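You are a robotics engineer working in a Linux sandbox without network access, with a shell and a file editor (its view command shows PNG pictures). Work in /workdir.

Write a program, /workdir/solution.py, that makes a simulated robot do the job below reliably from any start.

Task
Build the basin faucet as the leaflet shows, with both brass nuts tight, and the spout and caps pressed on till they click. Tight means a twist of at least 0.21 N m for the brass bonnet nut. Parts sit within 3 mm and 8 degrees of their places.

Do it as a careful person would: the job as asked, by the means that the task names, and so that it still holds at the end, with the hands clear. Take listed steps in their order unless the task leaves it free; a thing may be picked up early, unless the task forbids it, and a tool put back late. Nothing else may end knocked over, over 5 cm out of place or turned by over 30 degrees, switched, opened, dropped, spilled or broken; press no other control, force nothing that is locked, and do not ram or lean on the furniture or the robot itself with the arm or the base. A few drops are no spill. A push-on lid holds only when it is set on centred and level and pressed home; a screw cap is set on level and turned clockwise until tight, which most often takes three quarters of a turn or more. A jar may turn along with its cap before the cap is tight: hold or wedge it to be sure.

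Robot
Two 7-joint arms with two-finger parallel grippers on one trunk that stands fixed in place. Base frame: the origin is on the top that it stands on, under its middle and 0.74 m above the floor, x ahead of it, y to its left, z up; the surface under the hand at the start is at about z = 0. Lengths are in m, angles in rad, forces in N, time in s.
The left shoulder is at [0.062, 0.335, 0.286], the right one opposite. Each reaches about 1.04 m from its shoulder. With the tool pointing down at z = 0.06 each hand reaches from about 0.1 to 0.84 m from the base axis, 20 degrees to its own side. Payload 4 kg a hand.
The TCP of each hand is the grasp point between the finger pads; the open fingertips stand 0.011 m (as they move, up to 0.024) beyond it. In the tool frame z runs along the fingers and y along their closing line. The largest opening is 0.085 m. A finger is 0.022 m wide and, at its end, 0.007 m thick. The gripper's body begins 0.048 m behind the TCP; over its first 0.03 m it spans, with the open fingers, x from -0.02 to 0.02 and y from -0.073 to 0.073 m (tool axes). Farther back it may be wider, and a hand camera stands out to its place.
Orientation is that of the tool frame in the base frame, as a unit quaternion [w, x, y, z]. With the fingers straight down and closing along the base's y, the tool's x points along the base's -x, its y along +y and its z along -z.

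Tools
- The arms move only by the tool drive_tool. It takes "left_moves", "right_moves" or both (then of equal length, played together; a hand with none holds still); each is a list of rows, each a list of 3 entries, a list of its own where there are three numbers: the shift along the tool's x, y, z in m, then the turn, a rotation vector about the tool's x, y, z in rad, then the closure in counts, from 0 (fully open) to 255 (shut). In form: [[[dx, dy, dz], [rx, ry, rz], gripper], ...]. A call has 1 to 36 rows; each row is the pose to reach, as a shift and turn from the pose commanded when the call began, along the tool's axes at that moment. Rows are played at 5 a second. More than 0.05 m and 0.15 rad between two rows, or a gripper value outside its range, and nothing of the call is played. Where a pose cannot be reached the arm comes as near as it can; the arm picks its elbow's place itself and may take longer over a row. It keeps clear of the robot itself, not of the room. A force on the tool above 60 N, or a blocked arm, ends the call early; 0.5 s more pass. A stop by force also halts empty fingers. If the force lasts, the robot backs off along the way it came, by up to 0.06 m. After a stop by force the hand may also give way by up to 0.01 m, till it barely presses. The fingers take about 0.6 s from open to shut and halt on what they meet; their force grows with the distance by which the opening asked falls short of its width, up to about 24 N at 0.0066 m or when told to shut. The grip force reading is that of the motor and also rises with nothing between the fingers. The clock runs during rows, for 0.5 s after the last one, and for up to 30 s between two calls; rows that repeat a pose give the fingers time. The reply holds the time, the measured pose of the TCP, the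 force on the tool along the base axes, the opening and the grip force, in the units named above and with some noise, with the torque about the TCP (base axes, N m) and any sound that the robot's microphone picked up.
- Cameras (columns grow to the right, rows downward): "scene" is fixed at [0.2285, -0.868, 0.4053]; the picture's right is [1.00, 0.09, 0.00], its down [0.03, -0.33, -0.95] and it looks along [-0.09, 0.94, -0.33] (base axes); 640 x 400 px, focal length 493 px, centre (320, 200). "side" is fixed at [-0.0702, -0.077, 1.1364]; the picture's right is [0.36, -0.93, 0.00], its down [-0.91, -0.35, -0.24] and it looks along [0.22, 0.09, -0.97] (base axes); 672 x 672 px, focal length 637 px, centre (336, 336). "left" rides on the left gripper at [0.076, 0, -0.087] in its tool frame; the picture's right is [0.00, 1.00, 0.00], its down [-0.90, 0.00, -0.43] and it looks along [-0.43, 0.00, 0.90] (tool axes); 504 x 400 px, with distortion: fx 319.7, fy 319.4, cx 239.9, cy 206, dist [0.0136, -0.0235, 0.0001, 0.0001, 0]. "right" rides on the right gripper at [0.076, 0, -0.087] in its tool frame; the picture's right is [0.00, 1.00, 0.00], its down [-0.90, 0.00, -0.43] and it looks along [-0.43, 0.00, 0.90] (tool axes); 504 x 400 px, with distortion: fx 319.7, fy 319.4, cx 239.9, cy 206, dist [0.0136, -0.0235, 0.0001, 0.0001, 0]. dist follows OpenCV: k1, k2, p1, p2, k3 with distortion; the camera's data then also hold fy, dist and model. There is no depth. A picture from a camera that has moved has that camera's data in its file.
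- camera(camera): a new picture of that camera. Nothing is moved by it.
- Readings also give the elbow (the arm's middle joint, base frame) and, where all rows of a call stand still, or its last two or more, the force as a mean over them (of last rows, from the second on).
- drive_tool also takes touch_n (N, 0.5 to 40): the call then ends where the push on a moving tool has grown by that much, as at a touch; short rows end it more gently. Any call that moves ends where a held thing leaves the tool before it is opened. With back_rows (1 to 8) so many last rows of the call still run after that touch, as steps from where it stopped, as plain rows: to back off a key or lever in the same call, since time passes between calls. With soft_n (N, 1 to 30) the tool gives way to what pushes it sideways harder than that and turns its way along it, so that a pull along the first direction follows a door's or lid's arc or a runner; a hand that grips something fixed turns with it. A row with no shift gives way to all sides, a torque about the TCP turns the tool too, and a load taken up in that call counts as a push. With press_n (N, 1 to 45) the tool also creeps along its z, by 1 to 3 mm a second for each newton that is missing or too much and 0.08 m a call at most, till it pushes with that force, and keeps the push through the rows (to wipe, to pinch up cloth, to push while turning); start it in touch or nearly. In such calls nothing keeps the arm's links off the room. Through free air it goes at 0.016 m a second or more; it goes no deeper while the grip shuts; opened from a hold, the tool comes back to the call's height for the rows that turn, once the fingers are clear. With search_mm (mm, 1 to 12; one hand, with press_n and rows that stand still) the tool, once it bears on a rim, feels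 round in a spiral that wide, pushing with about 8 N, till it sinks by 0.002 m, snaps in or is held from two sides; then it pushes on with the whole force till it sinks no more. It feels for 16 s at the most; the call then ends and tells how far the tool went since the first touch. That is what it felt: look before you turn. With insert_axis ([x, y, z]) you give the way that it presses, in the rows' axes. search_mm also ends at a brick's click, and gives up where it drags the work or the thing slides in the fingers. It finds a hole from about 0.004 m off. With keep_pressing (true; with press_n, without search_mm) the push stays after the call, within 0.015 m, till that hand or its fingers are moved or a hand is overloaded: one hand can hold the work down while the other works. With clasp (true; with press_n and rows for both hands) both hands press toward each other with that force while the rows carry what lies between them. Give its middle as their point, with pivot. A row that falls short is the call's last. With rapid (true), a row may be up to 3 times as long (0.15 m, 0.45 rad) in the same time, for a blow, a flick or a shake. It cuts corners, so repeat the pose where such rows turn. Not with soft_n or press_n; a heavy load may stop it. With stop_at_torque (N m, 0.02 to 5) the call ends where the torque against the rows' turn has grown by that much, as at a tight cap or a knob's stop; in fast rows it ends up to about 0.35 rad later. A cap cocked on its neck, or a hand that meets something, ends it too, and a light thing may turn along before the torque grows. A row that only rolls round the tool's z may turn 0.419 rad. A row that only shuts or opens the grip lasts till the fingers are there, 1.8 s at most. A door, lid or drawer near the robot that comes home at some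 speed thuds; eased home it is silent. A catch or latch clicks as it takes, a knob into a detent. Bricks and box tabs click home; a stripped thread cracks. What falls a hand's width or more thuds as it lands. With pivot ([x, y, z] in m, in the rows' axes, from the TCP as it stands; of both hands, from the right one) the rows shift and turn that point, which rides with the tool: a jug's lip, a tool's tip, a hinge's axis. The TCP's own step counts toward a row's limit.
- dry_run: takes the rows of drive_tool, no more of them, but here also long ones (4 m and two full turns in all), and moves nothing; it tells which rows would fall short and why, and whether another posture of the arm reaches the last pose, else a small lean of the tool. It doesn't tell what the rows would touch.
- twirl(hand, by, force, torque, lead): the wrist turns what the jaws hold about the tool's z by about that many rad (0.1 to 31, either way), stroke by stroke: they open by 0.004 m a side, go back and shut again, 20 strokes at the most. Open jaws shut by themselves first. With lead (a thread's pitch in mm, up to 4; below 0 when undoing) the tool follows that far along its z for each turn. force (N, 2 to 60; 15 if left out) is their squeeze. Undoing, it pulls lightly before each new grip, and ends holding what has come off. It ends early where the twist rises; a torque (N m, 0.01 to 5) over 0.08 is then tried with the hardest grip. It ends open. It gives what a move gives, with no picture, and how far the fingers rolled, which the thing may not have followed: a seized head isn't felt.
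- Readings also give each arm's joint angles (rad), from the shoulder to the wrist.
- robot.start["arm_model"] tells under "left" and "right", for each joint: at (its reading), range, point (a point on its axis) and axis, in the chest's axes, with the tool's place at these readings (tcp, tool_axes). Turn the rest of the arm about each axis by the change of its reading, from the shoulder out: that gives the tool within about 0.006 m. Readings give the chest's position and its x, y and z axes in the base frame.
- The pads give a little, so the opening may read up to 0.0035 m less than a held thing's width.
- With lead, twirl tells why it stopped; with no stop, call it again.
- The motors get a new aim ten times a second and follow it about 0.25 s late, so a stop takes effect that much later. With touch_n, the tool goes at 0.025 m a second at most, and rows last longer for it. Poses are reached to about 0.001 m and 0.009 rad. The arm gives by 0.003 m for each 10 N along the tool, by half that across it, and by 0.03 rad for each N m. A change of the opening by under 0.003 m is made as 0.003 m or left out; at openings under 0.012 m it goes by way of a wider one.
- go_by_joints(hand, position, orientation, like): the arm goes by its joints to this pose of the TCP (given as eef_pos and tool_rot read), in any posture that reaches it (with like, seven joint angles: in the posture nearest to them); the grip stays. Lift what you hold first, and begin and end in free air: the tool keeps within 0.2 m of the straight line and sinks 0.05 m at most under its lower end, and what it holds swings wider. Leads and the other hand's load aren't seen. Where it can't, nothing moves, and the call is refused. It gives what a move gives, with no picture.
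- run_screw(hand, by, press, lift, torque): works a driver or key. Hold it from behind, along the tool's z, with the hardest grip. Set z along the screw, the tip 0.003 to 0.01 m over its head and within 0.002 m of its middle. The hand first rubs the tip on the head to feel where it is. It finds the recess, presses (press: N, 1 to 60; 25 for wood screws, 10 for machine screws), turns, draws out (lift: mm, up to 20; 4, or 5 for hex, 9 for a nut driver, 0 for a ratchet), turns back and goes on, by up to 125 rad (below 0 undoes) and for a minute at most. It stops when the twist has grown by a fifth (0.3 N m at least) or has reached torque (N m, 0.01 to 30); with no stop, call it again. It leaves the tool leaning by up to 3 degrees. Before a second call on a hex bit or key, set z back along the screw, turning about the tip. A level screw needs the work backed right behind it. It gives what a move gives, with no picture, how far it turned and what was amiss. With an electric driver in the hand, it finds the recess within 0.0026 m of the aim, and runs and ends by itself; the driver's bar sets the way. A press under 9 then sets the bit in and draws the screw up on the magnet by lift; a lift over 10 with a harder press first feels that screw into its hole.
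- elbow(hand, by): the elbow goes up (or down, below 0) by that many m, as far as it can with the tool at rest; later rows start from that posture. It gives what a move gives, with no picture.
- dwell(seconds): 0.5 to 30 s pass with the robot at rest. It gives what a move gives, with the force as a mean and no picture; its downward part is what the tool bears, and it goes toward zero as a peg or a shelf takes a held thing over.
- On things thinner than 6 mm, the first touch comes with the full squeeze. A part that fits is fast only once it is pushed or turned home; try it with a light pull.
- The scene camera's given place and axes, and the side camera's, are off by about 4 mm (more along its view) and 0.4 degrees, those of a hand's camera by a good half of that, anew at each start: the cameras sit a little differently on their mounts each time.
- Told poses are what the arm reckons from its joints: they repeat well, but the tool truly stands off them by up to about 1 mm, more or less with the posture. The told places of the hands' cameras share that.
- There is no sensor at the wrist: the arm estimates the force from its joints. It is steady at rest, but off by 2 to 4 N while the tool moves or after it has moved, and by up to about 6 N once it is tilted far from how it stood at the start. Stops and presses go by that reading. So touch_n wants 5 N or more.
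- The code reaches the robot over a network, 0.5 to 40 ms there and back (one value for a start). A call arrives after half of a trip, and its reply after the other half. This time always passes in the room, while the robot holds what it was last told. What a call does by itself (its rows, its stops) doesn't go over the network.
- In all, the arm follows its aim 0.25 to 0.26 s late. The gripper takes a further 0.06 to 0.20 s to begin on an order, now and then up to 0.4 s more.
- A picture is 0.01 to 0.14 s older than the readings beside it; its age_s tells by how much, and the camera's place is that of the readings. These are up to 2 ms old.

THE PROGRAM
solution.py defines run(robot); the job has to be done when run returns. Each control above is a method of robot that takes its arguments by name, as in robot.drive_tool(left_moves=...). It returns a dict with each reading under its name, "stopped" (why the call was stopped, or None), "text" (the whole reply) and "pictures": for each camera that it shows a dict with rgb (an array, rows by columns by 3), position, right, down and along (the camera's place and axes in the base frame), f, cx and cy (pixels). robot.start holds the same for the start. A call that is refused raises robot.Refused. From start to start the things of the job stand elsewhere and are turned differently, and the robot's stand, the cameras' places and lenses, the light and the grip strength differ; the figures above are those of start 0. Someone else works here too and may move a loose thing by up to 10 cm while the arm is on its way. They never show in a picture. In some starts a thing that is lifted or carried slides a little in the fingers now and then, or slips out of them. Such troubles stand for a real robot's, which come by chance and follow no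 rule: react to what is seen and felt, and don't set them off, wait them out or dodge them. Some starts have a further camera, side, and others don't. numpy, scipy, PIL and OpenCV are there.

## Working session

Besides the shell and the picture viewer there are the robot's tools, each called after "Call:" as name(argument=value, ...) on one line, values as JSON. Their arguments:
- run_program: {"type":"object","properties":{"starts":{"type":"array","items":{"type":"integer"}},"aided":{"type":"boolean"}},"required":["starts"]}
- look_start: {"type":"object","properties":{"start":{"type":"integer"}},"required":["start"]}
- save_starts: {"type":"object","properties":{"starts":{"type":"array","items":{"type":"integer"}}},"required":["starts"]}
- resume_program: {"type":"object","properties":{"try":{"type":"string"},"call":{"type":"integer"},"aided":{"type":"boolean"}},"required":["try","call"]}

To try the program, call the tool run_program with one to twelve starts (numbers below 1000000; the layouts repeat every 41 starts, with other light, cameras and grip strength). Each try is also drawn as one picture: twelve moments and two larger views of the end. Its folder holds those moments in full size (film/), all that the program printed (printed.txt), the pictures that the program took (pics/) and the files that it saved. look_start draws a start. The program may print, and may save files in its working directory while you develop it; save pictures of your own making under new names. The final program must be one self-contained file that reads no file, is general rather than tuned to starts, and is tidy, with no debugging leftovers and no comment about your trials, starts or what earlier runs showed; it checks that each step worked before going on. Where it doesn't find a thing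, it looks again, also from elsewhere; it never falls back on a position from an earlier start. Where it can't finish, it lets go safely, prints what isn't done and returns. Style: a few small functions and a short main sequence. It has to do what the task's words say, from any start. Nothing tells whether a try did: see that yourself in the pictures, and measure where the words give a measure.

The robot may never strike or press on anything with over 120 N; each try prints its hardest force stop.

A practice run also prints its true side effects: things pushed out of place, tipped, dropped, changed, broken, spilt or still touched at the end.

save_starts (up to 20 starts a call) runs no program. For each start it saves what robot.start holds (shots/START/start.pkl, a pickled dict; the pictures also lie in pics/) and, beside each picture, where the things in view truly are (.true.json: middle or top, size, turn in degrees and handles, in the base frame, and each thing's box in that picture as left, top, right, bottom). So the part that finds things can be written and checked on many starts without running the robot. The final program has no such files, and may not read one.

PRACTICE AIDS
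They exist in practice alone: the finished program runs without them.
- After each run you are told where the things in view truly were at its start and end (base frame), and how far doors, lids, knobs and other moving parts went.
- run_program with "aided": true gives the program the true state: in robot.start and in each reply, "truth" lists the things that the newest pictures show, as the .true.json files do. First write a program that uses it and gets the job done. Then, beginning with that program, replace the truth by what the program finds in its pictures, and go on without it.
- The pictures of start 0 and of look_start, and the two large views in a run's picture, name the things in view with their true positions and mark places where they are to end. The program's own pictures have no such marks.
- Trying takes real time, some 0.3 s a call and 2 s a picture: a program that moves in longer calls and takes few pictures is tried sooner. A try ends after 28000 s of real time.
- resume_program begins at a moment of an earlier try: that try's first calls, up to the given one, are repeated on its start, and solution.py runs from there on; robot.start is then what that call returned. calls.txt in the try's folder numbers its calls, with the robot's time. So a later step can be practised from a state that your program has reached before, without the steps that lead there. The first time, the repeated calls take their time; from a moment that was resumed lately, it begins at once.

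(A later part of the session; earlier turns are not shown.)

```bash
cd /workdir; cat src/c_arm.py
```

```text
# ---------------------------------------------------------------- arms

class Arm:
    """One arm with its gripper and its camera."""

    def __init__(self, robot, side):
        self.robot, self.side, self.closure, self.clicked, self.stopped = robot, side, 0, False, ""
        self.load = None  # the part in the fingers, with its pose in the tool frame
        self.hold = None  # how the fingers go for a part, till they let go
        start, model = robot.start, robot.start["arm_model"][side]
        chest = pose_of_axes(start["chest position"], *start["chest axes"])
        self.at, self.limits = np.array(model["at"]), np.array(model["range"])
        self.pivots = carry(chest, np.array(model["point"]))
        self.axes = unit(np.array(model["axis"])) @ chest[:3, :3].T
        self.tool_at = chest @ pose_of_axes(model["tcp"], *model["tool_axes"])
        self.upright, joints = self.chain(np.zeros(7))
        self.shoulder = np.array([*joints[0, :2], joints[1, 2]])
        self.lengths = np.diff([*joints[1::2, 2], self.upright[2, 3]])
        self.signs = np.array([np.sign((turn_of(self.chain(step)[0] @ inverse(self.upright))).sum())
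                               for step in 0.1 * np.eye(7)])
        self.mirror = np.array([1, np.sign(self.shoulder[1]), 1])
        self.rest = self.chain(np.array([-0.15 * self.mirror[1], -0.1, 0, 0.7, 0, 1.1, 0]) * self.signs)[0]
        self.foot = [Turned("", [(50, 0), (50, 350)], 0, self.shoulder * (1, 1, 0) / MM)]
        self.column = [Turned("", [(50, -120), (100, -70), (100, 500)], 0, self.shoulder / MM)]  # for hands to shun
        self.read(start)
        self.aim = self.tool  # the pose last commanded
        self.mount = inverse(self.tool) @ camera_pose(start["pictures"][side])
        self.table_tint = np.array([-0.14, -0.19, 4.9], np.float32)

    def read(self, reply):
        w, x, y, z = reply[self.side + "_tool_rot"]
        self.tool = pose(reply[self.side + "_eef_pos"], Rotation.from_quat([x, y, z, w]).as_rotvec())
        self.angles = np.array(reply[self.side + "_joint angles"])
        self.opening = reply[self.side + "_opening"]

    def call(self, control, aim, **arguments):
        """Calls a control that is to take the hand to aim; tells whether something stopped it."""
        reply = control(**arguments)
        self.read(reply)
        self.stopped = stopped = reply["stopped"] or ""
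        self.aim = aim if alike(self.tool, aim, 1.3 * MM, 0.02) and not stopped else self.tool
        self.clicked |= "heard: snap" in reply["text"]
        if self.load and self.opening / MM < max(self.hold.width - self.hold.squeeze, 1.5) + 1:
            self.lose_load()
        return stopped and "left the tool" not in stopped

    def lose_load(self):
        load, self.load = self.load, None
        raise Slipped(f"the fingers don't hold the {load.kind.name}")

    def expect(self, tool, distance=3.5 * MM):
        if not alike(self.tool, tool, distance, 0.05):
            raise Trouble(f"the {self.side} hand stopped short")

    def chain(self, angles):
        """The tool's pose and the places of the joints."""
        T, joints = np.eye(4), []
        for pivot, axis, angle in zip(self.pivots, self.axes, angles - self.at):
            joints.append(carry(T, pivot))
            T = T @ pose(pivot, axis * angle) @ pose(-pivot)
        return T @ self.tool_at, np.array(joints)

    def posture(self, tool):
        """Joint angles within their ranges that give this pose, or None."""
        angles = self.solve(tool)
        return angles if angles is not None and self.leeway(angles) > 0.04 else None

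    def posture_near(self, tool):
        """The joint angles after a short straight move to this pose, or None."""
        before, after = self.solve(self.aim), self.solve(tool)
        if before is not None and after is not None:
            angles = self.angles + wrapped(after - before)
            return angles if self.leeway(angles) > 0 else None

    def solve(self, tool):
        """Joint angles with the elbow on top that give this pose, or None."""
        upper, lower, hand = self.lengths
        wrist = tool[:3, 3] - hand * tool[:3, 2] - self.shoulder
        aside = self.upright[1, 3] - self.shoulder[1]
        out = np.sqrt(max(wrist[:2] @ wrist[:2] - aside ** 2, 1e-6))
        cosine = (out ** 2 + wrist[2] ** 2 - upper ** 2 - lower ** 2) / (2 * upper * lower)
        if abs(cosine) > 0.98:
            return None
        heading, bend = bearing(wrist) - np.arctan2(aside, out), np.arccos(cosine)
        lean = np.arctan2(out, wrist[2]) - np.arctan2(lower * np.sin(bend), upper + lower * np.cos(bend))
        R = (inverse(pose(turn=heading * Z) @ pose(turn=(lean + bend) * Y)) @ tool)[:3, :3] @ self.upright[:3, :3].T
        roll, pitch, spin = bearing(R[:, 2]), np.arccos(np.clip(R[2, 2], -1, 1)), np.arctan2(R[2, 1], -R[2, 0])
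        if abs(roll) > 2:
            roll, pitch, spin = roll + np.pi, -pitch, spin + np.pi
        return wrapped(np.array([heading, lean, 0, bend, roll, pitch, spin])) * self.signs

    def leeway(self, angles):
        return np.minimum(angles - self.limits[:, 0], self.limits[:, 1] - angles).min()

    def swing(self, tool, angles):
        """Goes to a pose by the joints, in halves where that way is much bowed, and straight where it is refused."""
        half = (self.angles + angles) / 2
        halfway = self.chain(half)[0]
        if np.linalg.norm((halfway - (self.tool + tool) / 2)[:3, 3]) < 0.14:
            x, y, z, w = Rotation.from_matrix(tool[:3, :3]).as_quat()
            with contextlib.suppress(self.robot.Refused):
                self.call(self.robot.go_by_joints, tool, hand=self.side, position=tool[:3, 3].tolist(),
                          orientation=[w, x, y, z], like=angles.tolist())
                return self.expect(tool, 12 * MM)
        if abs(angles - half).max() < 0.15:
            return self.reach(tool)
        self.swing(halfway, half)
        self.swing(tool, angles)

    def move(self, tool, step=0.03, rows=1, **options):
        """Goes straight toward a pose, by so many m a row."""
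        change = inverse(self.aim) @ tool
        shift, turn = change[:3, 3], turn_of(change)
        count = min(int(max(np.linalg.norm(shift) / step, np.linalg.norm(turn) / 0.12)) + rows, 36)
        moves = [[(shift * k).tolist(), (turn * k).tolist(), self.closure] for k in np.arange(1, count + 1) / count]
        return self.call(self.robot.drive_tool, tool, **{self.side + "_moves": moves}, **options)

    def stay(self, rows, **options):
        return self.move(self.aim, rows=rows, **options)

    def reach(self, tool, **options):
        """Goes straight to a pose, and makes sure that it got there."""
        for _ in range(2):
            if alike(self.aim, tool, 0.05 * MM, 0.001) or self.move(tool, **options):
                break
        self.expect(tool)

    def centre_load(self, goal):
        """Creeps till the held part stands right over the goal."""
        for _ in range(5):
            if apart(self.tool @ self.load.pose, goal) > 0.2 * MM:
                self.move(shifted(self.aim, (goal - self.tool @ self.load.pose)[:3, 3] * (0.8, 0.8, 0)), rows=2)

    def pushing(self, force):
        """The options of a move that pushes straight down."""
        return {"press_n": force, "insert_axis": (-self.tool[2, :3]).tolist()}

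    def set_fingers(self, opening):
        closure, self.closure = self.closure, int(np.clip(round((FULL_OPENING - opening) * 3000), 0, 255))
        if closure != self.closure:
            self.stay(1)
            self.stay(2)

    def look(self):
        self.call(self.robot.dwell, self.aim, seconds=0.5)
        return View(self.robot.camera(camera=self.side)["pictures"][self.side], self.tool, self)

    def aimed(self, eye, target, right):
        """The pose of the tool in which its camera looks from eye at target."""
        along = unit(np.subtract(target, eye))
        down = unit(np.cross(along, right))
        return pose_of_axes(eye, np.cross(down, along), down, along) @ inverse(self.mount)
```

```bash
cd /workdir; cat src/d_vision.py src/e_finding.py
```

```text
# ---------------------------------------------------------------- pictures

PAINTS = ["table", "chrome", "mirror", "black", "white", "red", "blue", "brass"]
GROUNDS = {"table": 1, "brass": 0.8, "black": 0.7, "chrome": 0.6}  # what things are seen against; wood is like brass
BENEATH = np.mgrid[-220:221:7, -220:221:7, :1].reshape(3, -1).T * MM  # where the table's tint is taken, under a camera


def camera_pose(picture):
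    return pose_of_axes(picture["position"], picture["right"], picture["down"], picture["along"])


def ramp(value, zero, one):
    return np.clip((value - zero) / (one - zero), 0, 1)


def tints(rgb):
    """Redness, blueness and lightness of each pixel."""
    r, g, b = cv2.split(np.log(cv2.GaussianBlur(rgb.astype(np.float32), (0, 0), 0.45) + 10))
    return np.dstack([r - g, b - g, (r + g + b) / 3])


def paint_shares(tint, glare):
    """How well each pixel fits each of PAINTS, from its tints measured against the table's."""
    red, blue, light = cv2.split(tint)
    table = ramp(np.hypot(red, blue), 0.1, 0.055) * ramp(light, -1.1, -0.8)
    grey = ramp(red, 0.05, 0.09) * ramp(red, 0.33, 0.25) * ramp(abs(blue - 0.07), 0.22, 0.13)
    reddish = ramp(red + 0.7 * np.minimum(blue, 0), 0.25, 0.4)
    brass = np.maximum(ramp(blue, -0.08, -0.22), ramp(red, 0.27, 0.35) * ramp(blue, 0, -0.07)) * (1 - reddish)
    black = ramp(light, -0.4, -0.7) * ramp(np.hypot(red - 0.2, blue), 0.45, 0.3)
    return np.dstack([table, grey, np.maximum(grey, table), black, grey * ramp(light, 0, 0.2), reddish,
                      ramp(blue - red, 0.04, 0.2) * ramp(blue, 0.08, 0.16), np.maximum(brass, 0.8 * glare)])


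def edge_field(rgb):
    """The cosine and sine of twice the direction of the edge at each pixel, by its strength."""
    image = cv2.GaussianBlur(rgb.astype(np.float32), (0, 0), 0.7)
    dx, dy = (cv2.Sobel(image, -1, *order, scale=1 / 8) for order in ((1, 0), (0, 1)))
    field = np.dstack([(dx * dx - dy * dy).sum(axis=2), (2 * dx * dy).sum(axis=2)])
    energy = (dx * dx + dy * dy).sum(axis=2, keepdims=True)
    return field / (energy + 0.6 * cv2.GaussianBlur(energy, (0, 0), 2.5)[..., None] + 20)


class View:
    """A picture from a hand's camera, with its paints and edges."""

    def __init__(self, picture, tool, arm):
        self.arm, self.tool, self.opening = arm, tool, arm.opening
        self.lens = np.array([[picture["f"], 0, picture["cx"]],
                              [0, picture.get("fy", picture["f"]), picture["cy"]], [0, 0, 1]])
        self.size = picture["rgb"].shape[1::-1]
        maps = cv2.initUndistortRectifyMap(self.lens, np.array(picture.get("dist", [0] * 5), float), None,
                                           self.lens, self.size, cv2.CV_32FC1)
        self.rgb = cv2.remap(picture["rgb"], *maps, cv2.INTER_CUBIC, borderMode=cv2.BORDER_REPLICATE)
        self.clear = ~self.silhouette(placed(fingers(self.opening), tool), 5)
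        self.clear[[0, 1, -2, -1]] = self.clear[:, [0, 1, -2, -1]] = False
        tint, cells = tints(self.rgb), self.cells(self.camera[:3, 3] * (1, 1, 0) + BENEATH)
        red, blue, light = tint[cells].T
        green = self.clear[cells] & (red < 0.06) & (red + blue < -0.13) & (light > 4)
        if green.sum() > 60:
            arm.table_tint = np.median(tint[cells][green], axis=0)
        self.paints = np.uint8(255 * paint_shares(tint - arm.table_tint, ramp(self.rgb[..., 0] / 255, 0.92, 0.98)))
        self.edges = edge_field(self.rgb).astype(np.float16)

    @property
    def camera(self):
        return self.tool @ self.arm.mount

    def pixels(self, points):
        p = carry(inverse(self.camera), points) @ self.lens.T
        return p[..., :2] / np.maximum(p[..., 2:], 1e-3)

    def cells(self, points):
        """Rows and columns of the points in the picture, or of its nearest border."""
        pixels = np.rint(np.clip(self.pixels(points), 0, np.subtract(self.size, 1))).astype(int)
        return pixels[..., 1], pixels[..., 0]

    def silhouette(self, shape, grow):
        mask = np.zeros(self.size[::-1], np.uint8)
        for solid in shape:
            pixels = self.pixels(next(edges_of([solid], self.camera[:3, 3], 2 * MM)))
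            cv2.fillConvexPoly(mask, cv2.convexHull(np.rint(pixels.clip(-4000, 4000)).astype(np.int32)), 1)
        return cv2.dilate(mask, np.ones((2 * grow + 1,) * 2, np.uint8)) > 0

    def edge_gaps(self, pixels, normals, reach):
        """How far the likeliest edge lies from each pixel along its normal, and its worth."""
        steps = np.arange(-reach - 1, reach + 1.1, 0.25)
        line = (pixels[:, None] + steps[:, None] * normals[:, None]).astype(np.float32)
        image = cv2.GaussianBlur(self.rgb.astype(np.float32), (0, 0), 0.6)
        profile = cv2.remap(image, line, None, cv2.INTER_CUBIC, borderMode=cv2.BORDER_REPLICATE)
        slope = np.linalg.norm(profile[:, 4:] - profile[:, :-4], axis=2)
        before, at, after, steps = slope[:, :-2], slope[:, 1:-1], slope[:, 2:], steps[3:-3]
        liking = np.sqrt(at) * np.exp(-(steps / reach) ** 2) * (at >= before) * (at >= after)
        best = np.arange(len(pixels)), liking.argmax(axis=1)
        gaps = steps[best[1]] + 0.125 * ((before - after) / np.minimum(before - 2 * at + after, -1e-6))[best]
        return gaps, (liking[best] > 0) * at[best] ** 2 / (at[best] ** 2 + 100)


# ---------------------------------------------------------------- matching models to pictures

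class Sight:
    """What should show of a shape in one view: edges, paints, and the table around it."""

    def __init__(self, view, shape, screens=(), held=False):
        self.view, eye = view, view.camera[:3, 3]
        pixel = np.linalg.norm(shape[0].frame[:3, 3] - eye) / view.lens[0, 0]
        self.screens = [*shape, *screens, *(placed(fingers(view.opening), view.tool) if held else [])]
        self.held = held
        points, ways = edges_of(shape, eye, max(1.5 * pixel, 1.2 * MM))
        seen = self.showing(points)
        self.rim, ways = points[seen], ways[seen]
        self.normals = unit(view.pixels(self.rim + 1e-4 * ways) - view.pixels(self.rim)) @ [[0, 1], [-1, 0]]
        step = max(1.5 * pixel, 2 * MM, np.ptp(points, axis=0).max() / 30)
        skin, normals, paints = skin_of(shape, step)
        facing = (normals * unit(eye - skin)).sum(axis=1)
        seen = facing > 0.15
        self.share = view.clear[view.cells(skin[seen])].mean()
        seen[seen] = self.showing(skin[seen])
        mirrors_table = (2 * facing * normals[:, 2] - unit(eye - skin)[:, 2] < 0.1) & (paints == "chrome")
        self.skin, weights = skin[seen], (facing * np.where(mirrors_table, 0.2, 1))[seen]
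        self.paints = [PAINTS.index(paint) for paint in np.where(mirrors_table, "mirror", paints)[seen]]
        self.weights = weights[:, None] * (paints[seen, None] == np.unique(paints))
        out = unit(np.cross(ways, eye - self.rim)) * (2 * MM + 2 * pixel)
        around = np.vstack([self.rim[::2] + out[::2], self.rim[::2] - out[::2]])
        self.grounds = np.array([GROUNDS.get(paint, 0) * (paint not in paints) for paint in PAINTS]) / 255
        self.around = around[(view.clear & ~view.silhouette(shape, 1))[view.cells(around)] & (not held)]

    def showing(self, points):
        rows, columns = self.view.cells(points)
        seen = (rows < self.view.size[1] - 2) if self.held else self.view.clear[rows, columns]
        seen[seen] = in_sight(self.screens, points[seen], self.view.camera[:3, 3])
        return seen

    def rate(self, moves):
        """How well edges, paints and surroundings fit after each of the moves (poses)."""
        def cells(points):
            return self.view.cells(points @ moves[:, :3, :3].transpose(0, 2, 1) + moves[:, None, :3, 3])
        nx, ny = self.normals.T
        edges = self.view.edges[cells(self.rim)] * np.column_stack([nx * nx - ny * ny, 2 * nx * ny])
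        areas = self.weights.sum(axis=0) + 0.5
        paints = self.view.paints[(*cells(self.skin), self.paints)] @ self.weights / 255 / areas
        paints = np.exp(np.log(paints + 0.01) @ np.sqrt(areas) / np.sqrt(areas).sum())
        around = (self.view.paints[cells(self.around)] * self.grounds).max(axis=2).sum(axis=1)
        return np.column_stack([edges.sum(axis=(1, 2)) / (len(self.rim) + 1), paints, around / (len(self.around) + 0.5)])


def adjust(sights, moves, count, reaches):
    """The amounts, each likely within 1, whose moves(amounts) lay each sight's edges on the picture's."""
    amounts = np.zeros(count)
    for reach in reaches:
        weight, pull = np.eye(count), -amounts
        for sight, now, *tries in zip(sights, *(moves(amounts + d) for d in [0, *np.eye(count) / 100])):
            if len(sight.rim):
                pixels = sight.view.pixels(carry(now, sight.rim))
                gaps, worth = sight.view.edge_gaps(pixels, sight.normals, reach)
                slopes = 100 * np.array([((sight.view.pixels(carry(move, sight.rim)) - pixels) * sight.normals)
                                         .sum(axis=1) for move in tries])
                worth = worth / (1 + (gaps / (0.35 * reach)) ** 2) ** 2
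                weight, pull = weight + slopes * worth @ slopes.T, pull + slopes * worth @ gaps
        amounts = amounts + np.linalg.solve(weight, pull)
    return amounts


def play(shift, turn=(0, 0, 0), axes=np.eye(4)):
    """Likely errors of a pose along (mm) and about (degrees) three axes, one to a row."""
    return np.diag([*np.multiply(shift, MM), *np.radians(turn)]) @ np.kron(np.eye(2), axes[:3, :3].T)


def refine(views, shape, T, slack, reaches=(2, 1.5, 1.5), about=None, **sight):
    """The pose near T at which a shape's edges fit best."""
    sights = [Sight(view, placed(shape, T), **sight) for view in views]
    amounts = adjust(sights, lambda a: [nudged(T, a @ slack, about) @ inverse(T)] * len(sights), 6, reaches)
    return nudged(T, amounts @ slack, about)


def match(views, shape, T, slack, rounds, about=None, **sight):
    """The pose near T at which a shape fits best, found by ever closer tries, and its marks."""
    dice, about = np.random.default_rng(0), T[:3, 3] if about is None else about
    for scale in [*0.6 ** np.arange(rounds), 0]:
        changes = dice.normal(size=(160 if scale else 1, 6)) * scale @ slack
        sights = [Sight(view, placed(shape, T), **sight) for view in views]
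        moves = pose(about) @ poses(changes[:, :3], changes[:, 3:]) @ pose(-about)
        marks = sum((sight.rate(moves) * sight.share for sight in sights), 0 * changes[:, :3])
        best = changes[np.argsort(-marks.sum(axis=1))[:4]].mean(axis=0)
        T, about = nudged(T, best, about), about + best[:3]
    return T, marks[0] / max(sum(sight.share for sight in sights), 0.6)


def rating(views, shape, T, **sight):
    return match(views, shape, T, np.eye(6), 0, **sight)[1]


def calibrate_on_fingers(arm, views):
    """Shifts the camera on its mount till the pads show where they are."""
    across = np.arange(-7.8, 7.9, 0.6) * MM
    shifts = np.array(list(itertools.product(across, across, np.arange(-11, 11.1) * MM)))
    moves, fit = poses(shifts, 0 * shifts), 0
    for view in {round(view.opening, 2): view for view in views}.values():
        sight = Sight(view, placed(pad_marks(view.opening), view.tool), held=True)
        fit += np.hstack([sight.rate(view.tool @ some @ inverse(view.tool))[:, 0] for some in np.array_split(moves, 30)])
    arm.mount = inverse(moves[fit.argmax()]) @ arm.mount
    return fit.max()


def calibrate(arms, views, body):
    """Fits both cameras' mounts and the body's pose to the pads and the body in all views."""
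    pads = [Sight(view, placed(pad_marks(view.opening), view.tool), held=True) for view in views]
    bodies = [Sight(view, placed(BODY, body)) for view in views]
    slack = {arm: play((2,) * 3, (0.3,) * 3) for arm in arms}
    lay = play((5, 5, 0.3), (0.02, 0.02, 1))

    def fitted(amounts):
        mounts = {arm: arm.mount @ nudged(np.eye(4), a @ slack[arm]) for arm, a in zip(arms, amounts.reshape(3, 6))}
        return mounts, nudged(body, amounts[12:] @ lay)

    def moves(amounts):
        mounts, found = fitted(amounts)
        seeming = [view.camera @ inverse(view.tool @ mounts[view.arm]) for view in views]
        return seeming + [move @ found @ inverse(body) for move in seeming]

    mounts, found = fitted(adjust(pads + bodies, moves, 18, (4, 4, 3, 3, 2, 2, 1.5, 1.5)))
    for arm in arms:
        arm.mount = mounts[arm]
    return found


# ---------------------------------------------------------------- finding things on the table

class Plan:
    """A rectangle of the table as seen from straight above, in square cells."""

    def __init__(self, low, high, cell):
        self.low, self.cell = np.array(low[:2]), cell
        self.size = np.rint((high[:2] - self.low) / cell).astype(int)

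    def cells(self, points):
        return tuple(np.rint(np.clip((points[:, :2] - self.low) / self.cell, 0, self.size - 1)).astype(int).T)

    def places(self, cells):
        return np.column_stack([self.low + self.cell * np.column_stack(cells), 0 * cells[0]])

    def widened(self, image, by):
        return cv2.dilate(image, cv2.getStructuringElement(cv2.MORPH_ELLIPSE, (2 * round(by / self.cell) + 1,) * 2))

    def drawn(self, view, image, height):
        """An image over a view, laid on the level plane at that height."""
        plane = [[0, self.cell, self.low[0]], [self.cell, 0, self.low[1]], [0, 0, height], [0, 0, 1]]
        return cv2.warpPerspective(np.uint8(image * view.clear), view.lens @ inverse(view.camera)[:3] @ plane,
                                   self.size[::-1].tolist(), flags=cv2.WARP_INVERSE_MAP | cv2.INTER_LINEAR)

    def share(self, views, paint, height):
        """How well a paint fits at that height, as a mean of the views."""
        total = sum(self.drawn(view, view.paints[..., PAINTS.index(paint)], height) / 255 for view in views)
        return np.float32(total / (0.25 + sum(self.drawn(view, 1, height) for view in views)))


ROOM = Plan((-0.2, -0.95), (1.2, 0.95), 2 * MM)
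FAINT = 0.12  # the mark under which a sighting counts for nothing


def likely_poses(views, plan, shape, lay, yaws, count):
    """Where a shape, laid so and turned by one of the yaws, fits the plan views best."""
    skin, normals, paints = skin_of(placed(shape, lay), 1.5 * MM)
    top = (normals[:, 2] > 0.5) & in_sight(placed(shape, lay), skin, 9 * Z)
    patches = {paint: skin[top & (paints == paint)] for paint in set(paints[top])}
    shares = {paint: plan.share(views, paint, patch[:, 2].mean()) for paint, patch in patches.items()}
    grounds = [worth * plan.share(views, paint, skin[top, 2].mean()) for paint, worth in GROUNDS.items() if paint not in paints]
    bulky = plan.widened(1 - plan.widened(np.uint8(grounds[0] > 0.5), 0.06), 0.065)
    half = np.full(2, plan.cell * (np.linalg.norm(skin[:, :2], axis=1).max() // plan.cell + 6))
    window, peaks = Plan(-half, half, plan.cell), []
    for yaw in yaws:
        fit, whole = 1, np.zeros(window.size, np.float32)
        for paint, patch in patches.items():
            stencil = 0 * whole
            stencil[window.cells(carry(pose(turn=yaw * Z), patch))] = 1
            fit, whole = fit * cv2.filter2D(shares[paint], -1, stencil / stencil.sum()), np.maximum(whole, stencil)
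        ring = plan.widened(whole, 12 * MM) - plan.widened(whole, 3 * MM)
        fit *= cv2.filter2D(np.max(grounds, axis=0), -1, ring / ring.sum()) ** 2 * (1 - bulky)
        cells = np.nonzero((fit >= cv2.dilate(fit, np.ones((15, 15)))) & (fit > max(0.005, fit.max() / 4)))
        peaks += [(fit, yaw, place) for fit, place in zip(fit[cells], plan.places(cells))]
    kept = []
    for _, yaw, place in sorted(peaks, key=lambda peak: -peak[0])[:200]:
        if all(np.linalg.norm(place - other) > 0.7 * half[0] or abs(wrapped(yaw - turned)) > 2 for turned, other in kept):
            kept.append((yaw, place))
    return [pose(place, yaw * Z) @ lay for yaw, place in kept[:count]]


def best_views(views, points):
    showing = [view for view in views if view.clear[view.cells(points)].mean() > 0.4]
    return sorted(showing, key=lambda view: np.linalg.norm(view.camera[:3, 3] - points.mean(axis=0)))[:3]


def lays_of(kind, disturbed):
    """How a kind of thing may rest, with its middle over the origin, and the yaws to try for each."""
    for tilt in kind.tilts if disturbed or kind is SPOUT else kind.tilts[:1]:
        T = pose(turn=np.radians(tilt) * X)
        yield (grounded(kind, shifted(T, -middle_of(placed(kind.shape, T)))),
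               np.radians(ROUND if tilt % 180 else kind.yaws))


def sighted(views, kind, T, close=False):
    """The part that a thing of this kind near T turns out to be in the views, with its mark."""
    shape, middle = kind.shape, middle_of(placed(kind.shape, T))
    views = best_views(views, hull_of(placed(shape, T)))
    lying, propped = abs(T[2, 2]) < 0.7, int(kind is SPOUT)  # the spout may lean on something
    turns = np.array([8 * propped, 8 * propped, 7 * (lying or len(kind.yaws) > 1)])
    stray = 4 if kind.holds or kind is KNOB else 10  # the holders may be partly hidden
    T = match(views, shape, T, play((stray, stray, 5 * propped), turns), 6 if turns.any() else 3, middle)[0]
    T = refine(views, shape, T, play((1, 1, propped or close and len(views) > 1), turns / 6), about=middle)
    if kind in CARTRIDGES and not lying:
        spun = [T @ pose(turn=spin * Z) for spin in np.radians(range(-42, 43, 6))]
        T = max(spun, key=lambda T: rating(views, shape, T)[0])
    edges, paints, around = rating(views, shape, T)
    return Part(kind, T, (edges + 0.3) * paints * around ** 2)


def standing_rod(views, hole, close=False):
    """The rod as it leans against the rim of a hole, by where its knob is seen."""
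    knob = sighted(views, KNOB, hole, close)
    aside = (knob.pose - hole)[:3, 3] * (1, 1, 0)
    lean = max(np.linalg.norm(aside) - 0.9 * MM, 0) / (82 * MM) * np.cross(Z, unit(aside))
    return Part(ROD, nudged(knob.pose, np.array([0, 0, 0, *lean]), middle_of(knob.solids)), knob.mark)


def overlap(a, b):
    """Whether much of one of two shapes lies within the other."""
    return any(inside(one, next(skin_of(other, 6 * MM)), 4 * MM).mean() > 0.4 for one, other in ((a, b), (b, a)))


def find_parts(views, plan, kinds, known, disturbed):
    """The parts of these kinds that fit the views best, where no known shapes are; the disturbed may lie any way."""
    sightings = [sighted(views, kind, T) for kind in dict.fromkeys(kinds)
                 for lay, yaws in lays_of(kind, kind in disturbed)
                 for T in likely_poses(views, plan, kind.shape, lay, yaws, 2 * kinds.count(kind) + min(len(yaws) + 1, 6))]
    places = []
    for part in sorted(sightings, key=lambda part: -part.mark):
        if part.mark > FAINT and not any(overlap(part.solids, shape) for shape in known):
            near = [place for place in places if apart(place[0].pose, part.pose) < 0.2]
            same = next((place for place in near if overlap(part.solids, place[0].solids)), None)
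            places.append([part]) if same is None else same.append(part)
    choices = [[next((part for part in place if part.kind is kind), Part(kind, None)) for place in places] for kind in kinds]
    worth = np.reshape([max(part.mark - FAINT, 0) for row in choices for part in row], (len(kinds), len(places)))
    return [choices[i][j] for i, j in zip(*linear_sum_assignment(-worth)) if worth[i, j]]


def find_body(views):
    """The body's pose, from its size, its edges and its red and blue dots."""
    blobs = cv2.erode(np.uint8(ROOM.share(views, "table", 0.01) < 0.5), np.ones((29, 29)))
    _, labels, stats, _ = cv2.connectedComponentsWithStats(blobs)
    found = []
    for label in np.flatnonzero(abs(stats[:, cv2.CC_STAT_AREA] - 5000) < 4000):
        middle, sides, degrees = cv2.minAreaRect(ROOM.places(np.nonzero(labels == label))[:, :2].astype(np.float32))
        near = best_views(views, np.array([[*middle, 0]]))
        for yaw in np.radians(degrees + 90 * (sides[0] > sides[1]) + np.array([0, 180])):
            T, marks = match(near, BODY, pose((*middle, 0), yaw * Z) @ pose(8 * MM * X), play((12, 12, 0), (0, 0, 4)), 5)
            found.append((marks[0] + match(near, DOTS, T, play((2, 2, 0)), 1)[1][1], T))
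    if not any(mark > 0.6 for mark, _ in found):
        raise Trouble("the faucet's body isn't seen")
    return max(found, key=lambda fit: fit[0])[1]


def carve(views, known, back):
    """How high other things than the known may stand on each cell: up to where a view sees the table behind.

    The leaflet leans the way of back, and what lies beyond the table's edge counts as wall.
    """
    def covered(height):
        return np.max([ROOM.drawn(view, view.paints[..., 0], height) for view in views], axis=0) < 150

    hidden = [np.uint8(view.silhouette([solid for shape in known for solid in shape], 4)) for view in views]
    explained, open_to_view = (np.max([ROOM.drawn(view, mask == wanted, 0) for view, mask in zip(views, hidden)], axis=0)
                               for wanted in (1, 0))
    ground = np.uint8(covered(3 * MM) & (explained <= open_to_view))
    leaflet = ROOM.widened(np.uint8(cv2.blur(ROOM.share(views, "chrome", 0.05), (41, 41)) > 0.5), 0.05)
    heights, standing = np.zeros(ROOM.size, np.float32), ground
    for height in np.arange(0.012, 0.3, 0.012):
        heights[standing > 0] = height
        foot = np.roll(ground, np.rint(back[:2] * height / 1.45 / ROOM.cell).astype(int), axis=(0, 1))
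        standing = standing & covered(height) & (foot | ~leaflet)
    _, labels, stats, _ = cv2.connectedComponentsWithStats(cv2.erode(1 - ground, np.ones((5, 5))))
    outline = cv2.convexHull(cv2.findNonZero(np.uint8(labels == 1 + stats[1:, cv2.CC_STAT_AREA].argmax())))
    heights[ROOM.widened(cv2.fillConvexPoly(0 * ground, outline, 1), 0.02) == 0] = 2
    behind = heights[:ROOM.cells(np.zeros((1, 3)))[0][0]]
    behind[:] = behind.clip(0, 0.1)
    return heights
```

```bash
cd /workdir; cat src/f_planning.py src/g_bench.py
```

```text
# ---------------------------------------------------------------- planning moves

STAND_OFF = pose(-0.09 * Z)  # from a grip to where the hand's camera looks at it
LIFT = 0.04  # of a part off the table
OVER_TABLE = 1.2 * MM  # where the fingertips stay
HAND_POINTS = next(skin_of(HAND, 10 * MM))
LINK_RING = 0.045 * np.vstack([np.eye(3), -np.eye(3)])


@functools.cache
def finger_points(opening):
    points, normals, _ = skin_of(fingers(opening), 3 * MM)
    return points[normals[:, 2] > -0.5]


def wide_points(arm):
    """Points on an arm's fingers and on what they hold, in the tool frame."""
    load = [next(skin_of(arm.load.solids, 6 * MM))] if arm.load else []
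    return np.vstack([finger_points(round(arm.opening, 3))[::5], *load])


def relief(shapes):
    """The heights of some shapes over the cells of the room."""
    heights = np.zeros(ROOM.size, np.float32)
    for hull in sorted((hull_of([solid]) for shape in shapes for solid in shape), key=lambda hull: hull[:, 2].max()):
        cv2.fillConvexPoly(heights, cv2.convexHull(np.column_stack(ROOM.cells(hull)[::-1])), hull[:, 2].max())
    return heights


class Clearance:
    """What the arms have to keep clear of."""

    def __init__(self, bench, without=None):
        self.near = np.maximum(bench.other_things, relief(bench.shapes(without)))
        self.far = ROOM.widened(self.near, 12 * MM)
        self.columns, self.failed = [solid for arm in bench.arms for solid in arm.column], bench.failed

    @staticmethod
    def under(heights, points, margin):
        return np.count_nonzero(points[:, 2] < heights[ROOM.cells(points)] + margin)

    def allows(self, arm, angles, more=np.empty((0, 3))):
        """Whether the hand, the arm and more points of the tool frame stay well clear in a posture."""
        tool, joints = arm.chain(angles)
        links = (np.linspace(joints[3], joints[5], 9)[:, None] + LINK_RING).reshape(-1, 3)
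        points = carry(tool, np.vstack([HAND_POINTS, more]))
        return not self.under(self.far, np.vstack([points, links]), 8 * MM) and not inside(self.columns, points).any()

    def cost(self, arm, tool, opening, lift=LIFT):
        """How awkward a pose of the hand is; infinite where it or the ways out of it aren't free."""
        points = carry(tool, finger_points(opening))
        if self.under(self.near, points, -MM):
            return np.inf
        postures = [arm.posture(T) for T in (tool, tool @ STAND_OFF, shifted(tool, lift * Z))]
        if any(angles is None or not self.allows(arm, angles) for angles in postures):
            return np.inf
        strain = max(max(0.35 - arm.leeway(q), 0.7 - abs(q[3]), 0.25 - abs(q[5]), 0) for q in postures)
        crowding = self.under(self.far, points, 0.8 * MM) / 400
        failures = sum(alike(tool, T, 0.02, 0.5) for T in self.failed)
        journey = abs(postures[0] - arm.angles).sum()
        return 1.5 * angle_between(tool[:3, 2], -Z) + strain + crowding + failures / 2 + journey / 100

    def fitting(self, arm, kind, T, slant, lift=0.1):
        """The free grips at a slant for fitting a part that is at T, after their costs."""
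        level = [grip for grip in fitting_grips(kind, slant) if abs((T @ grip)[2, 1]) < 0.14 and (T @ grip)[2, 2] < 0]
        return [(self.cost(arm, T @ grip, kind.holds[0].wide_open, lift), grip) for grip in level]

    def picks(self, arms, part):
        """All the ways to lift a part off the table (arm, hold and grip), after their costs."""
        return [(self.cost(arm, part.pose @ grip, hold.wide_open) + hold.solid / 3, arm, hold, grip)
                for hold, lean in itertools.product(part.kind.holds, slants(48))
                for grip in grips_of(part.kind, hold, part.pose, lean, OVER_TABLE) for arm in arms]


def grips_of(kind, hold, T, lean, floor):
    """Poses of the tool, in the frame of a part at T, that pinch it with level pads and lean by so many degrees.

    Where the pads would reach below the floor, the pinched point moves toward their lower corner.
    """
    pinch, lean, width = hold.pinch(kind, T), np.radians(lean), hold.width * MM
    share = min((pinch[2, 3] - floor) / MM / (11 * abs(np.sin(lean)) + hold.depth * np.cos(lean)), 1)
    tips = np.array([11 * (1 - share) * np.sign(lean), 0, share * hold.depth]) * MM
    coming = np.vstack([finger_points(hold.wide_open), HAND_POINTS])
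    for spin in np.radians(hold.spins):
        across = (pinch @ pose(turn=spin * Z))[:3, 1]
        if abs(across[2]) < 0.14:
            down = unit(across[2] * across - Z)
            grip = (inverse(T) @ pose_of_axes(pinch[:3, 3], np.cross(across, down), across, down)
                    @ pose(turn=lean * Y) @ pose(tips - fingertip(width) * Z))
            if not (inside(kind.shape, carry(grip, coming), 1.5 * MM).any()
                    or inside(kind.shape, carry(grip, finger_points(width)), -2 * MM).any()):
                yield grip


@functools.cache
def fitting_grips(kind, slant):
    hold = kind.holds[0]
    return list(grips_of(kind, hold, np.eye(4), slant, (hold.height - hold.depth) * MM))


def slants(most):
    return sorted(range(-most, most + 1, 8), key=abs)


def cheapest(options, count=1):
    """The cheapest of some options that begin with their costs, leaving out the impossible."""
    return sorted((option for option in options if option[0] < np.inf), key=lambda option: option[0])[:count]


@dataclass
class Way:
    """How a part is taken, and where that takes it."""
    arm: Arm
    hold: Hold
    grip: np.ndarray
    goal: np.ndarray
    final: bool = True
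    taker: "Way" = None  # how the other hand takes it over there


def direct_way(bench, part, goal):
    """The best way to take a part to the goal in one grip, or None."""
    clearance, kind, least, best = Clearance(bench, part), part.kind, np.inf, None
    for slant, arm in itertools.product(slants(kind.slant), bench.arms):
        if 1.5 * abs(np.radians(slant)) < least:
            for cost, grip in cheapest(clearance.fitting(arm, kind, part.pose, slant, LIFT)):
                for more, end in cheapest(clearance.fitting(arm, kind, goal, slant)):
                    if cost + more < least:
                        least, best = cost + more, Way(arm, kind.holds[0], grip, goal @ end @ inverse(grip))
    return best


def way_by_table(bench, part, goal, tilt=0, stops=1):
    """A way to set a part down at that tilt, at a free place from which it gets to the goal; or None."""
    if stops and tilt in part.kind.tilts:
        clearance = Clearance(bench, part)
        places = free_places(bench, clearance)
        for _, arm, hold, grip in cheapest(clearance.picks(bench.arms, part), 500):
            for _, T in cheapest(landings(clearance, arm, part.kind, hold, grip, places, tilt, 11), 3):
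                if choose_way(bench, Part(part.kind, settled(part.kind, T)), goal, stops - 1):
                    return Way(arm, hold, grip, T, False)


def free_places(bench, clearance):
    """Places on the bare table between the arms, the roomiest first."""
    room = cv2.distanceTransform(np.uint8(clearance.near + bench.under_spout() == 0), cv2.DIST_L2, 5) * ROOM.cell
    places = np.array(list(itertools.product(np.arange(0.2, 0.62, 0.02), np.arange(-0.3, 0.31, 0.02), [0])))
    worth = np.minimum(room[ROOM.cells(places)], 0.07) - 0.1 * np.linalg.norm(places - 0.38 * X, axis=1)
    kept = []
    for place in places[np.argsort(-worth)[:120]]:
        if all(np.linalg.norm(place - other) > 0.07 for other in kept):
            kept.append(place)
    return kept[:6]


def landings(clearance, arm, kind, hold, grip, places, tilt, tolerance):
    """Poses, after their costs, in which a held part can be let go on the table within some degrees of a tilt."""
    for lean in np.radians(slants(56)):
        T = grounded(kind, pose(turn=(np.pi + lean) * Y) @ inverse(grip))
        drop = max(OVER_TABLE - carry(T @ grip, finger_points(hold.width * MM))[:, 2].min(), 0)
        T, askew = shifted(T, drop * Z - middle_of(placed(kind.shape, T)) * (1, 1, 0)), abs(tilt_of(T) - abs(tilt))
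        if askew < tolerance and drop < 6 * MM:
            points = hull_of(placed(kind.shape, T))
            for (rank, place), yaw in itertools.product(enumerate(places), np.radians(ROUND[::2])):
                there = pose(place, yaw * Z)
                if not clearance.far[ROOM.cells(carry(there, points))].any():
                    cost = clearance.cost(arm, there @ T @ grip, hold.wide_open)
                    yield cost + askew / 20 + drop / (5 * MM) + rank / 20, there @ T


def way_by_both_hands(bench, part, goal):
    """A way to lift a part with one hand and to pass it to the other, which can take it to the goal; or None."""
    clearance, kind, options = Clearance(bench, part), part.kind, []
    coming = np.vstack([finger_points(kind.holds[0].wide_open), HAND_POINTS])
    for giver, taker in itertools.permutations(bench.arms):
        picks = cheapest(clearance.picks([giver], part), 40)
        puts = [put for slant in slants(kind.slant) for put in cheapest(clearance.fitting(taker, kind, goal, slant))]
        for (cost, _, hold, pick), (more, put) in itertools.product(picks, puts):
            if not inside(placed(HAND + fingers(hold.wide_open), pick), carry(put, coming), 3 * MM).any():
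                options.append((cost + more, giver, hold, pick, Way(taker, kind.holds[0], put, goal)))
    for _, giver, hold, pick, way in cheapest(options, 12):
        for _, place in cheapest(meeting_places(clearance, giver, pick, way.arm, way.grip)):
            return Way(giver, hold, pick, place, False, way)


def meeting_places(clearance, giver, pick, taker, put):
    """Poses in the air, after their costs, where both hands can hold a part, each coming from its own side."""
    across = unit(put[:3, 2] - pick[:3, 2]) * giver.mirror[1]
    up = -unit(put[:3, 2] + pick[:3, 2] - 1e-3 * (put[:3, 0] + pick[:3, 0]))
    part = inverse(pose_of_axes(0 * Z, np.cross(across, up), across, up))
    for x, z, pitch, yaw in itertools.product((0.36, 0.46), (0.25, 0.33), (0, -0.4, -0.8), (0, -0.4, 0.4)):
        place = pose((x, 0, z), yaw * Z) @ pose(turn=pitch * Y) @ part
        costs = [clearance.cost(arm, place @ grip, FULL_OPENING, 0.1) for arm, grip in ((giver, pick), (taker, put))]
        yield sum(costs) + abs(yaw), place


def choose_way(bench, part, goal, stops=2):
    """The simplest way for a part toward the goal, with so many stops on the table at most; or None."""
    way = (direct_way(bench, part, goal) or way_by_table(bench, part, goal, 0, stops)
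           or way_by_both_hands(bench, part, goal))
    for tilt in filter(None, part.kind.tilts):
        way = way or way_by_table(bench, part, goal, tilt, stops)
    return way


def travel(bench, arm, tool):
    """Takes a hand to a pose by the lowest free way, with the other one out of it if that is empty."""
    for other in bench.arms:
        if other is not arm and tool is not arm.rest and not other.load:
            if not alike(other.tool, other.rest, 0.02, 0.1):
                travel(bench, other, other.rest)
    if alike(arm.aim, tool, 5 * MM, 0.05):
        return arm.reach(tool)
    clearance, points, heights = Clearance(bench), wide_points(arm), np.arange(0, 0.3, 0.03)
    for back, lift, rise in sorted(itertools.product((0, 0.065), heights, heights), key=sum):
        first, last = shifted(arm.aim, lift * Z) @ pose(-back * Z), shifted(tool, rise * Z)
        start, end = arm.posture_near(first) if back or lift else arm.angles, arm.posture(last)
        if start is None or end is None or not clearance.allows(arm, end):
            continue
        way = np.linspace(start, end, int(abs(end - start).max() / 0.04) + 3)[1:-1]
        if all(clearance.allows(arm, angles, points) for angles in way[np.argsort(np.arange(len(way)) % 5)]):
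            arm.reach(first)
            arm.swing(last, end)
            return arm.reach(tool)
    raise Trouble(f"the {arm.side} arm has no free way")


def look_twice(bench, arm):
    """Views with the wrist turned aside, where it is free to turn, and then from where the hand is."""
    here, clearance, points, views = arm.aim, Clearance(bench), wide_points(arm), []
    for turn in np.radians([90, -90, 55, -55]):
        sweep = arm.angles + np.outer(np.linspace(0.1, 1, 8) * turn, np.eye(7)[6] * arm.signs)
        if not views and arm.leeway(sweep) > 0.04 and all(clearance.allows(arm, angles, points) for angles in sweep):
            arm.reach(here @ pose(turn=turn * Z))
            views.append(arm.look())
    arm.reach(here)
    return [*views, arm.look()]


# ---------------------------------------------------------------- what is known of the table

SURVEY = [((0.38, 0.27), (0.16, 0.48), 85), ((0.45, 0.27), (0.45, 0.52), 85), ((0.57, 0.22), (0.70, 0.28), 85),
          ((0.57, 0.05), (0.78, 0.03), 85), ((0.53, 0.17), (0.42, 0.20), 45), ((0.38, 0.10), (0.22, 0.10), 85),
          ((0.36, 0.19), (0.20, 0.22), 20)]  # eye, target and opening (mm), for the left arm


class Bench:
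    """The arms, the body, the loose and the fitted parts, and the heights of all other things."""

    def __init__(self, robot):
        self.arms = [Arm(robot, side) for side in ("left", "right")]
        self.body, self.loose, self.fitted = None, [], []
        self.failed = []  # poses of a hand that led to trouble
        self.grasped = []  # the kind, for each grasp at a loose part
        self.other_things, self.surveys = np.zeros(ROOM.size, np.float32), 0

    def fixed(self):
        body = [] if self.body is None else [placed(BODY, self.body)]
        return [POLE, *(arm.foot for arm in self.arms), *body, *(part.solids for part in self.fitted)]

    def shapes(self, without=None):
        return self.fixed() + [part.solids for part in self.loose if part is not without]

    def disturbed(self):
        """The kinds of which a part was handled and isn't fitted."""
        fitted = [part.kind for part in self.fitted]
        return [kind for kind in self.grasped if self.grasped.count(kind) > fitted.count(kind)]

    def under_spout(self):
        """The cells from which a part can't be lifted once the spout is on."""
        return ROOM.widened(relief([] if self.body is None else [placed(SPOUT.shape, self.body)]), 0.045) > 0

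    def loose_parts(self, kind):
        """The loose parts of a kind, the best seen first."""
        return sorted((part for part in self.loose if part.kind is kind), key=lambda part: -part.mark)

    def look_from(self, stations):
        """Pictures from those stations (arm, pose and opening) that can be reached."""
        for arm, tool, opening in stations:
            with contextlib.suppress(Trouble, arm.robot.Refused):
                travel(self, arm, tool)
                arm.set_fingers(opening)
                yield arm.look()

    def over_the_table(self):
        """Stations that show the whole table, each time from a little elsewhere."""
        aside = np.array([(0, 0, 0.52), (0.04, -0.03, 0.46), (-0.02, -0.02, 0.49)][self.surveys % 3])
        self.surveys += 1
        return [(arm, arm.aimed(((*eye, 0) + aside) * arm.mirror, (*target, 0) * arm.mirror, -Y), opening * MM)
                for arm, (eye, target, opening) in itertools.product(self.arms, SURVEY)]

    @staticmethod
    def around(arm, place, slant=0.0):
        """Stations that show a place closely from four sides."""
        return [(arm, pose(place, spin * Z) @ pose(turn=(np.pi + slant) * Y) @ pose(-0.13 * Z), FULL_OPENING)
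                for spin in np.radians([-135, -45, 45, 135])]

    def locate_body(self, views):
        """Finds the body, and the true places of the cameras on the hands; gives the closer views taken for it."""
        for arm in self.arms:
            calibrate_on_fingers(arm, [view for view in views if view.arm is arm])
        self.body = calibrate(self.arms, views, find_body(views))
        self.other_things = carve(views, self.shapes(), -self.body[:3, 0])
        closer = [view for arm in self.arms[::-1] for view in self.look_from(self.around(arm, self.body[:3, 3] + 0.05 * Z))]
        for _ in range(2):
            self.body = calibrate(self.arms, views + closer, self.body)
        return closer

    def survey(self):
        """Finds the body, if need be, and all that is still loose."""
        views = list(self.look_from(self.over_the_table()))
        if len({view.arm for view in views}) < 2:
            raise Trouble("the hands don't get over the table")
        if self.body is None:
            views += self.locate_body(views)
        table = ROOM.places(np.nonzero(cv2.erode(ROOM.share(views, "table", 0), np.ones((15, 15))) > 0.5))
        plan = Plan(table.min(axis=0) - 0.09, table.max(axis=0) + 0.09, 3 * MM)
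        self.loose = self.identify(views, plan)
        self.other_things = carve(views, self.shapes(), -self.body[:3, 0])

    def identify(self, views, plan):
        """The parts that are still wanted and their holders: as they were laid out, or else lying any way."""
        wanted = [kind for kind, _ in STEPS[len(self.fitted):] if kind is not ROD]
        found = find_parts(views, plan, [RACK, STAND, *wanted], self.fixed(), self.disturbed())
        rods = [standing_rod(views, part.pose @ IN_RACK) for part in found if part.kind is RACK]
        for part in found:
            if part.kind in wanted:
                wanted.remove(part.kind)
        if ROD in self.disturbed() or not rods:
            wanted.append(ROD)
        found += find_parts(views, plan, wanted, self.fixed() + [part.solids for part in found], wanted)
        return found + rods

    def review(self, part, views):
        """Measures a loose part in close views, and seeks it there if it was moved or may lie otherwise."""
        if part.kind is ROD and tilt_of(part.pose) < 45:
            rack, = self.loose_parts(RACK)
            self.review(rack, views)
            seen = standing_rod(views, rack.pose @ IN_RACK, True)
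        else:
            seen = sighted(views, part.kind, part.pose, True)
            if seen.mark < max(FAINT, part.mark / 2) or part.kind in self.disturbed():
                plan = Plan(part.pose[:3, 3] - 0.2, part.pose[:3, 3] + 0.2, 2 * MM)
                for found in find_parts(views, plan, [part.kind], self.shapes(part), [part.kind]):
                    seen = found if found.mark > 1.1 * seen.mark else seen
        if seen.mark < max(FAINT, part.mark / 3):
            raise Trouble(f"the {part.kind.name} is no longer where it was")
        part.pose = seen.pose
```

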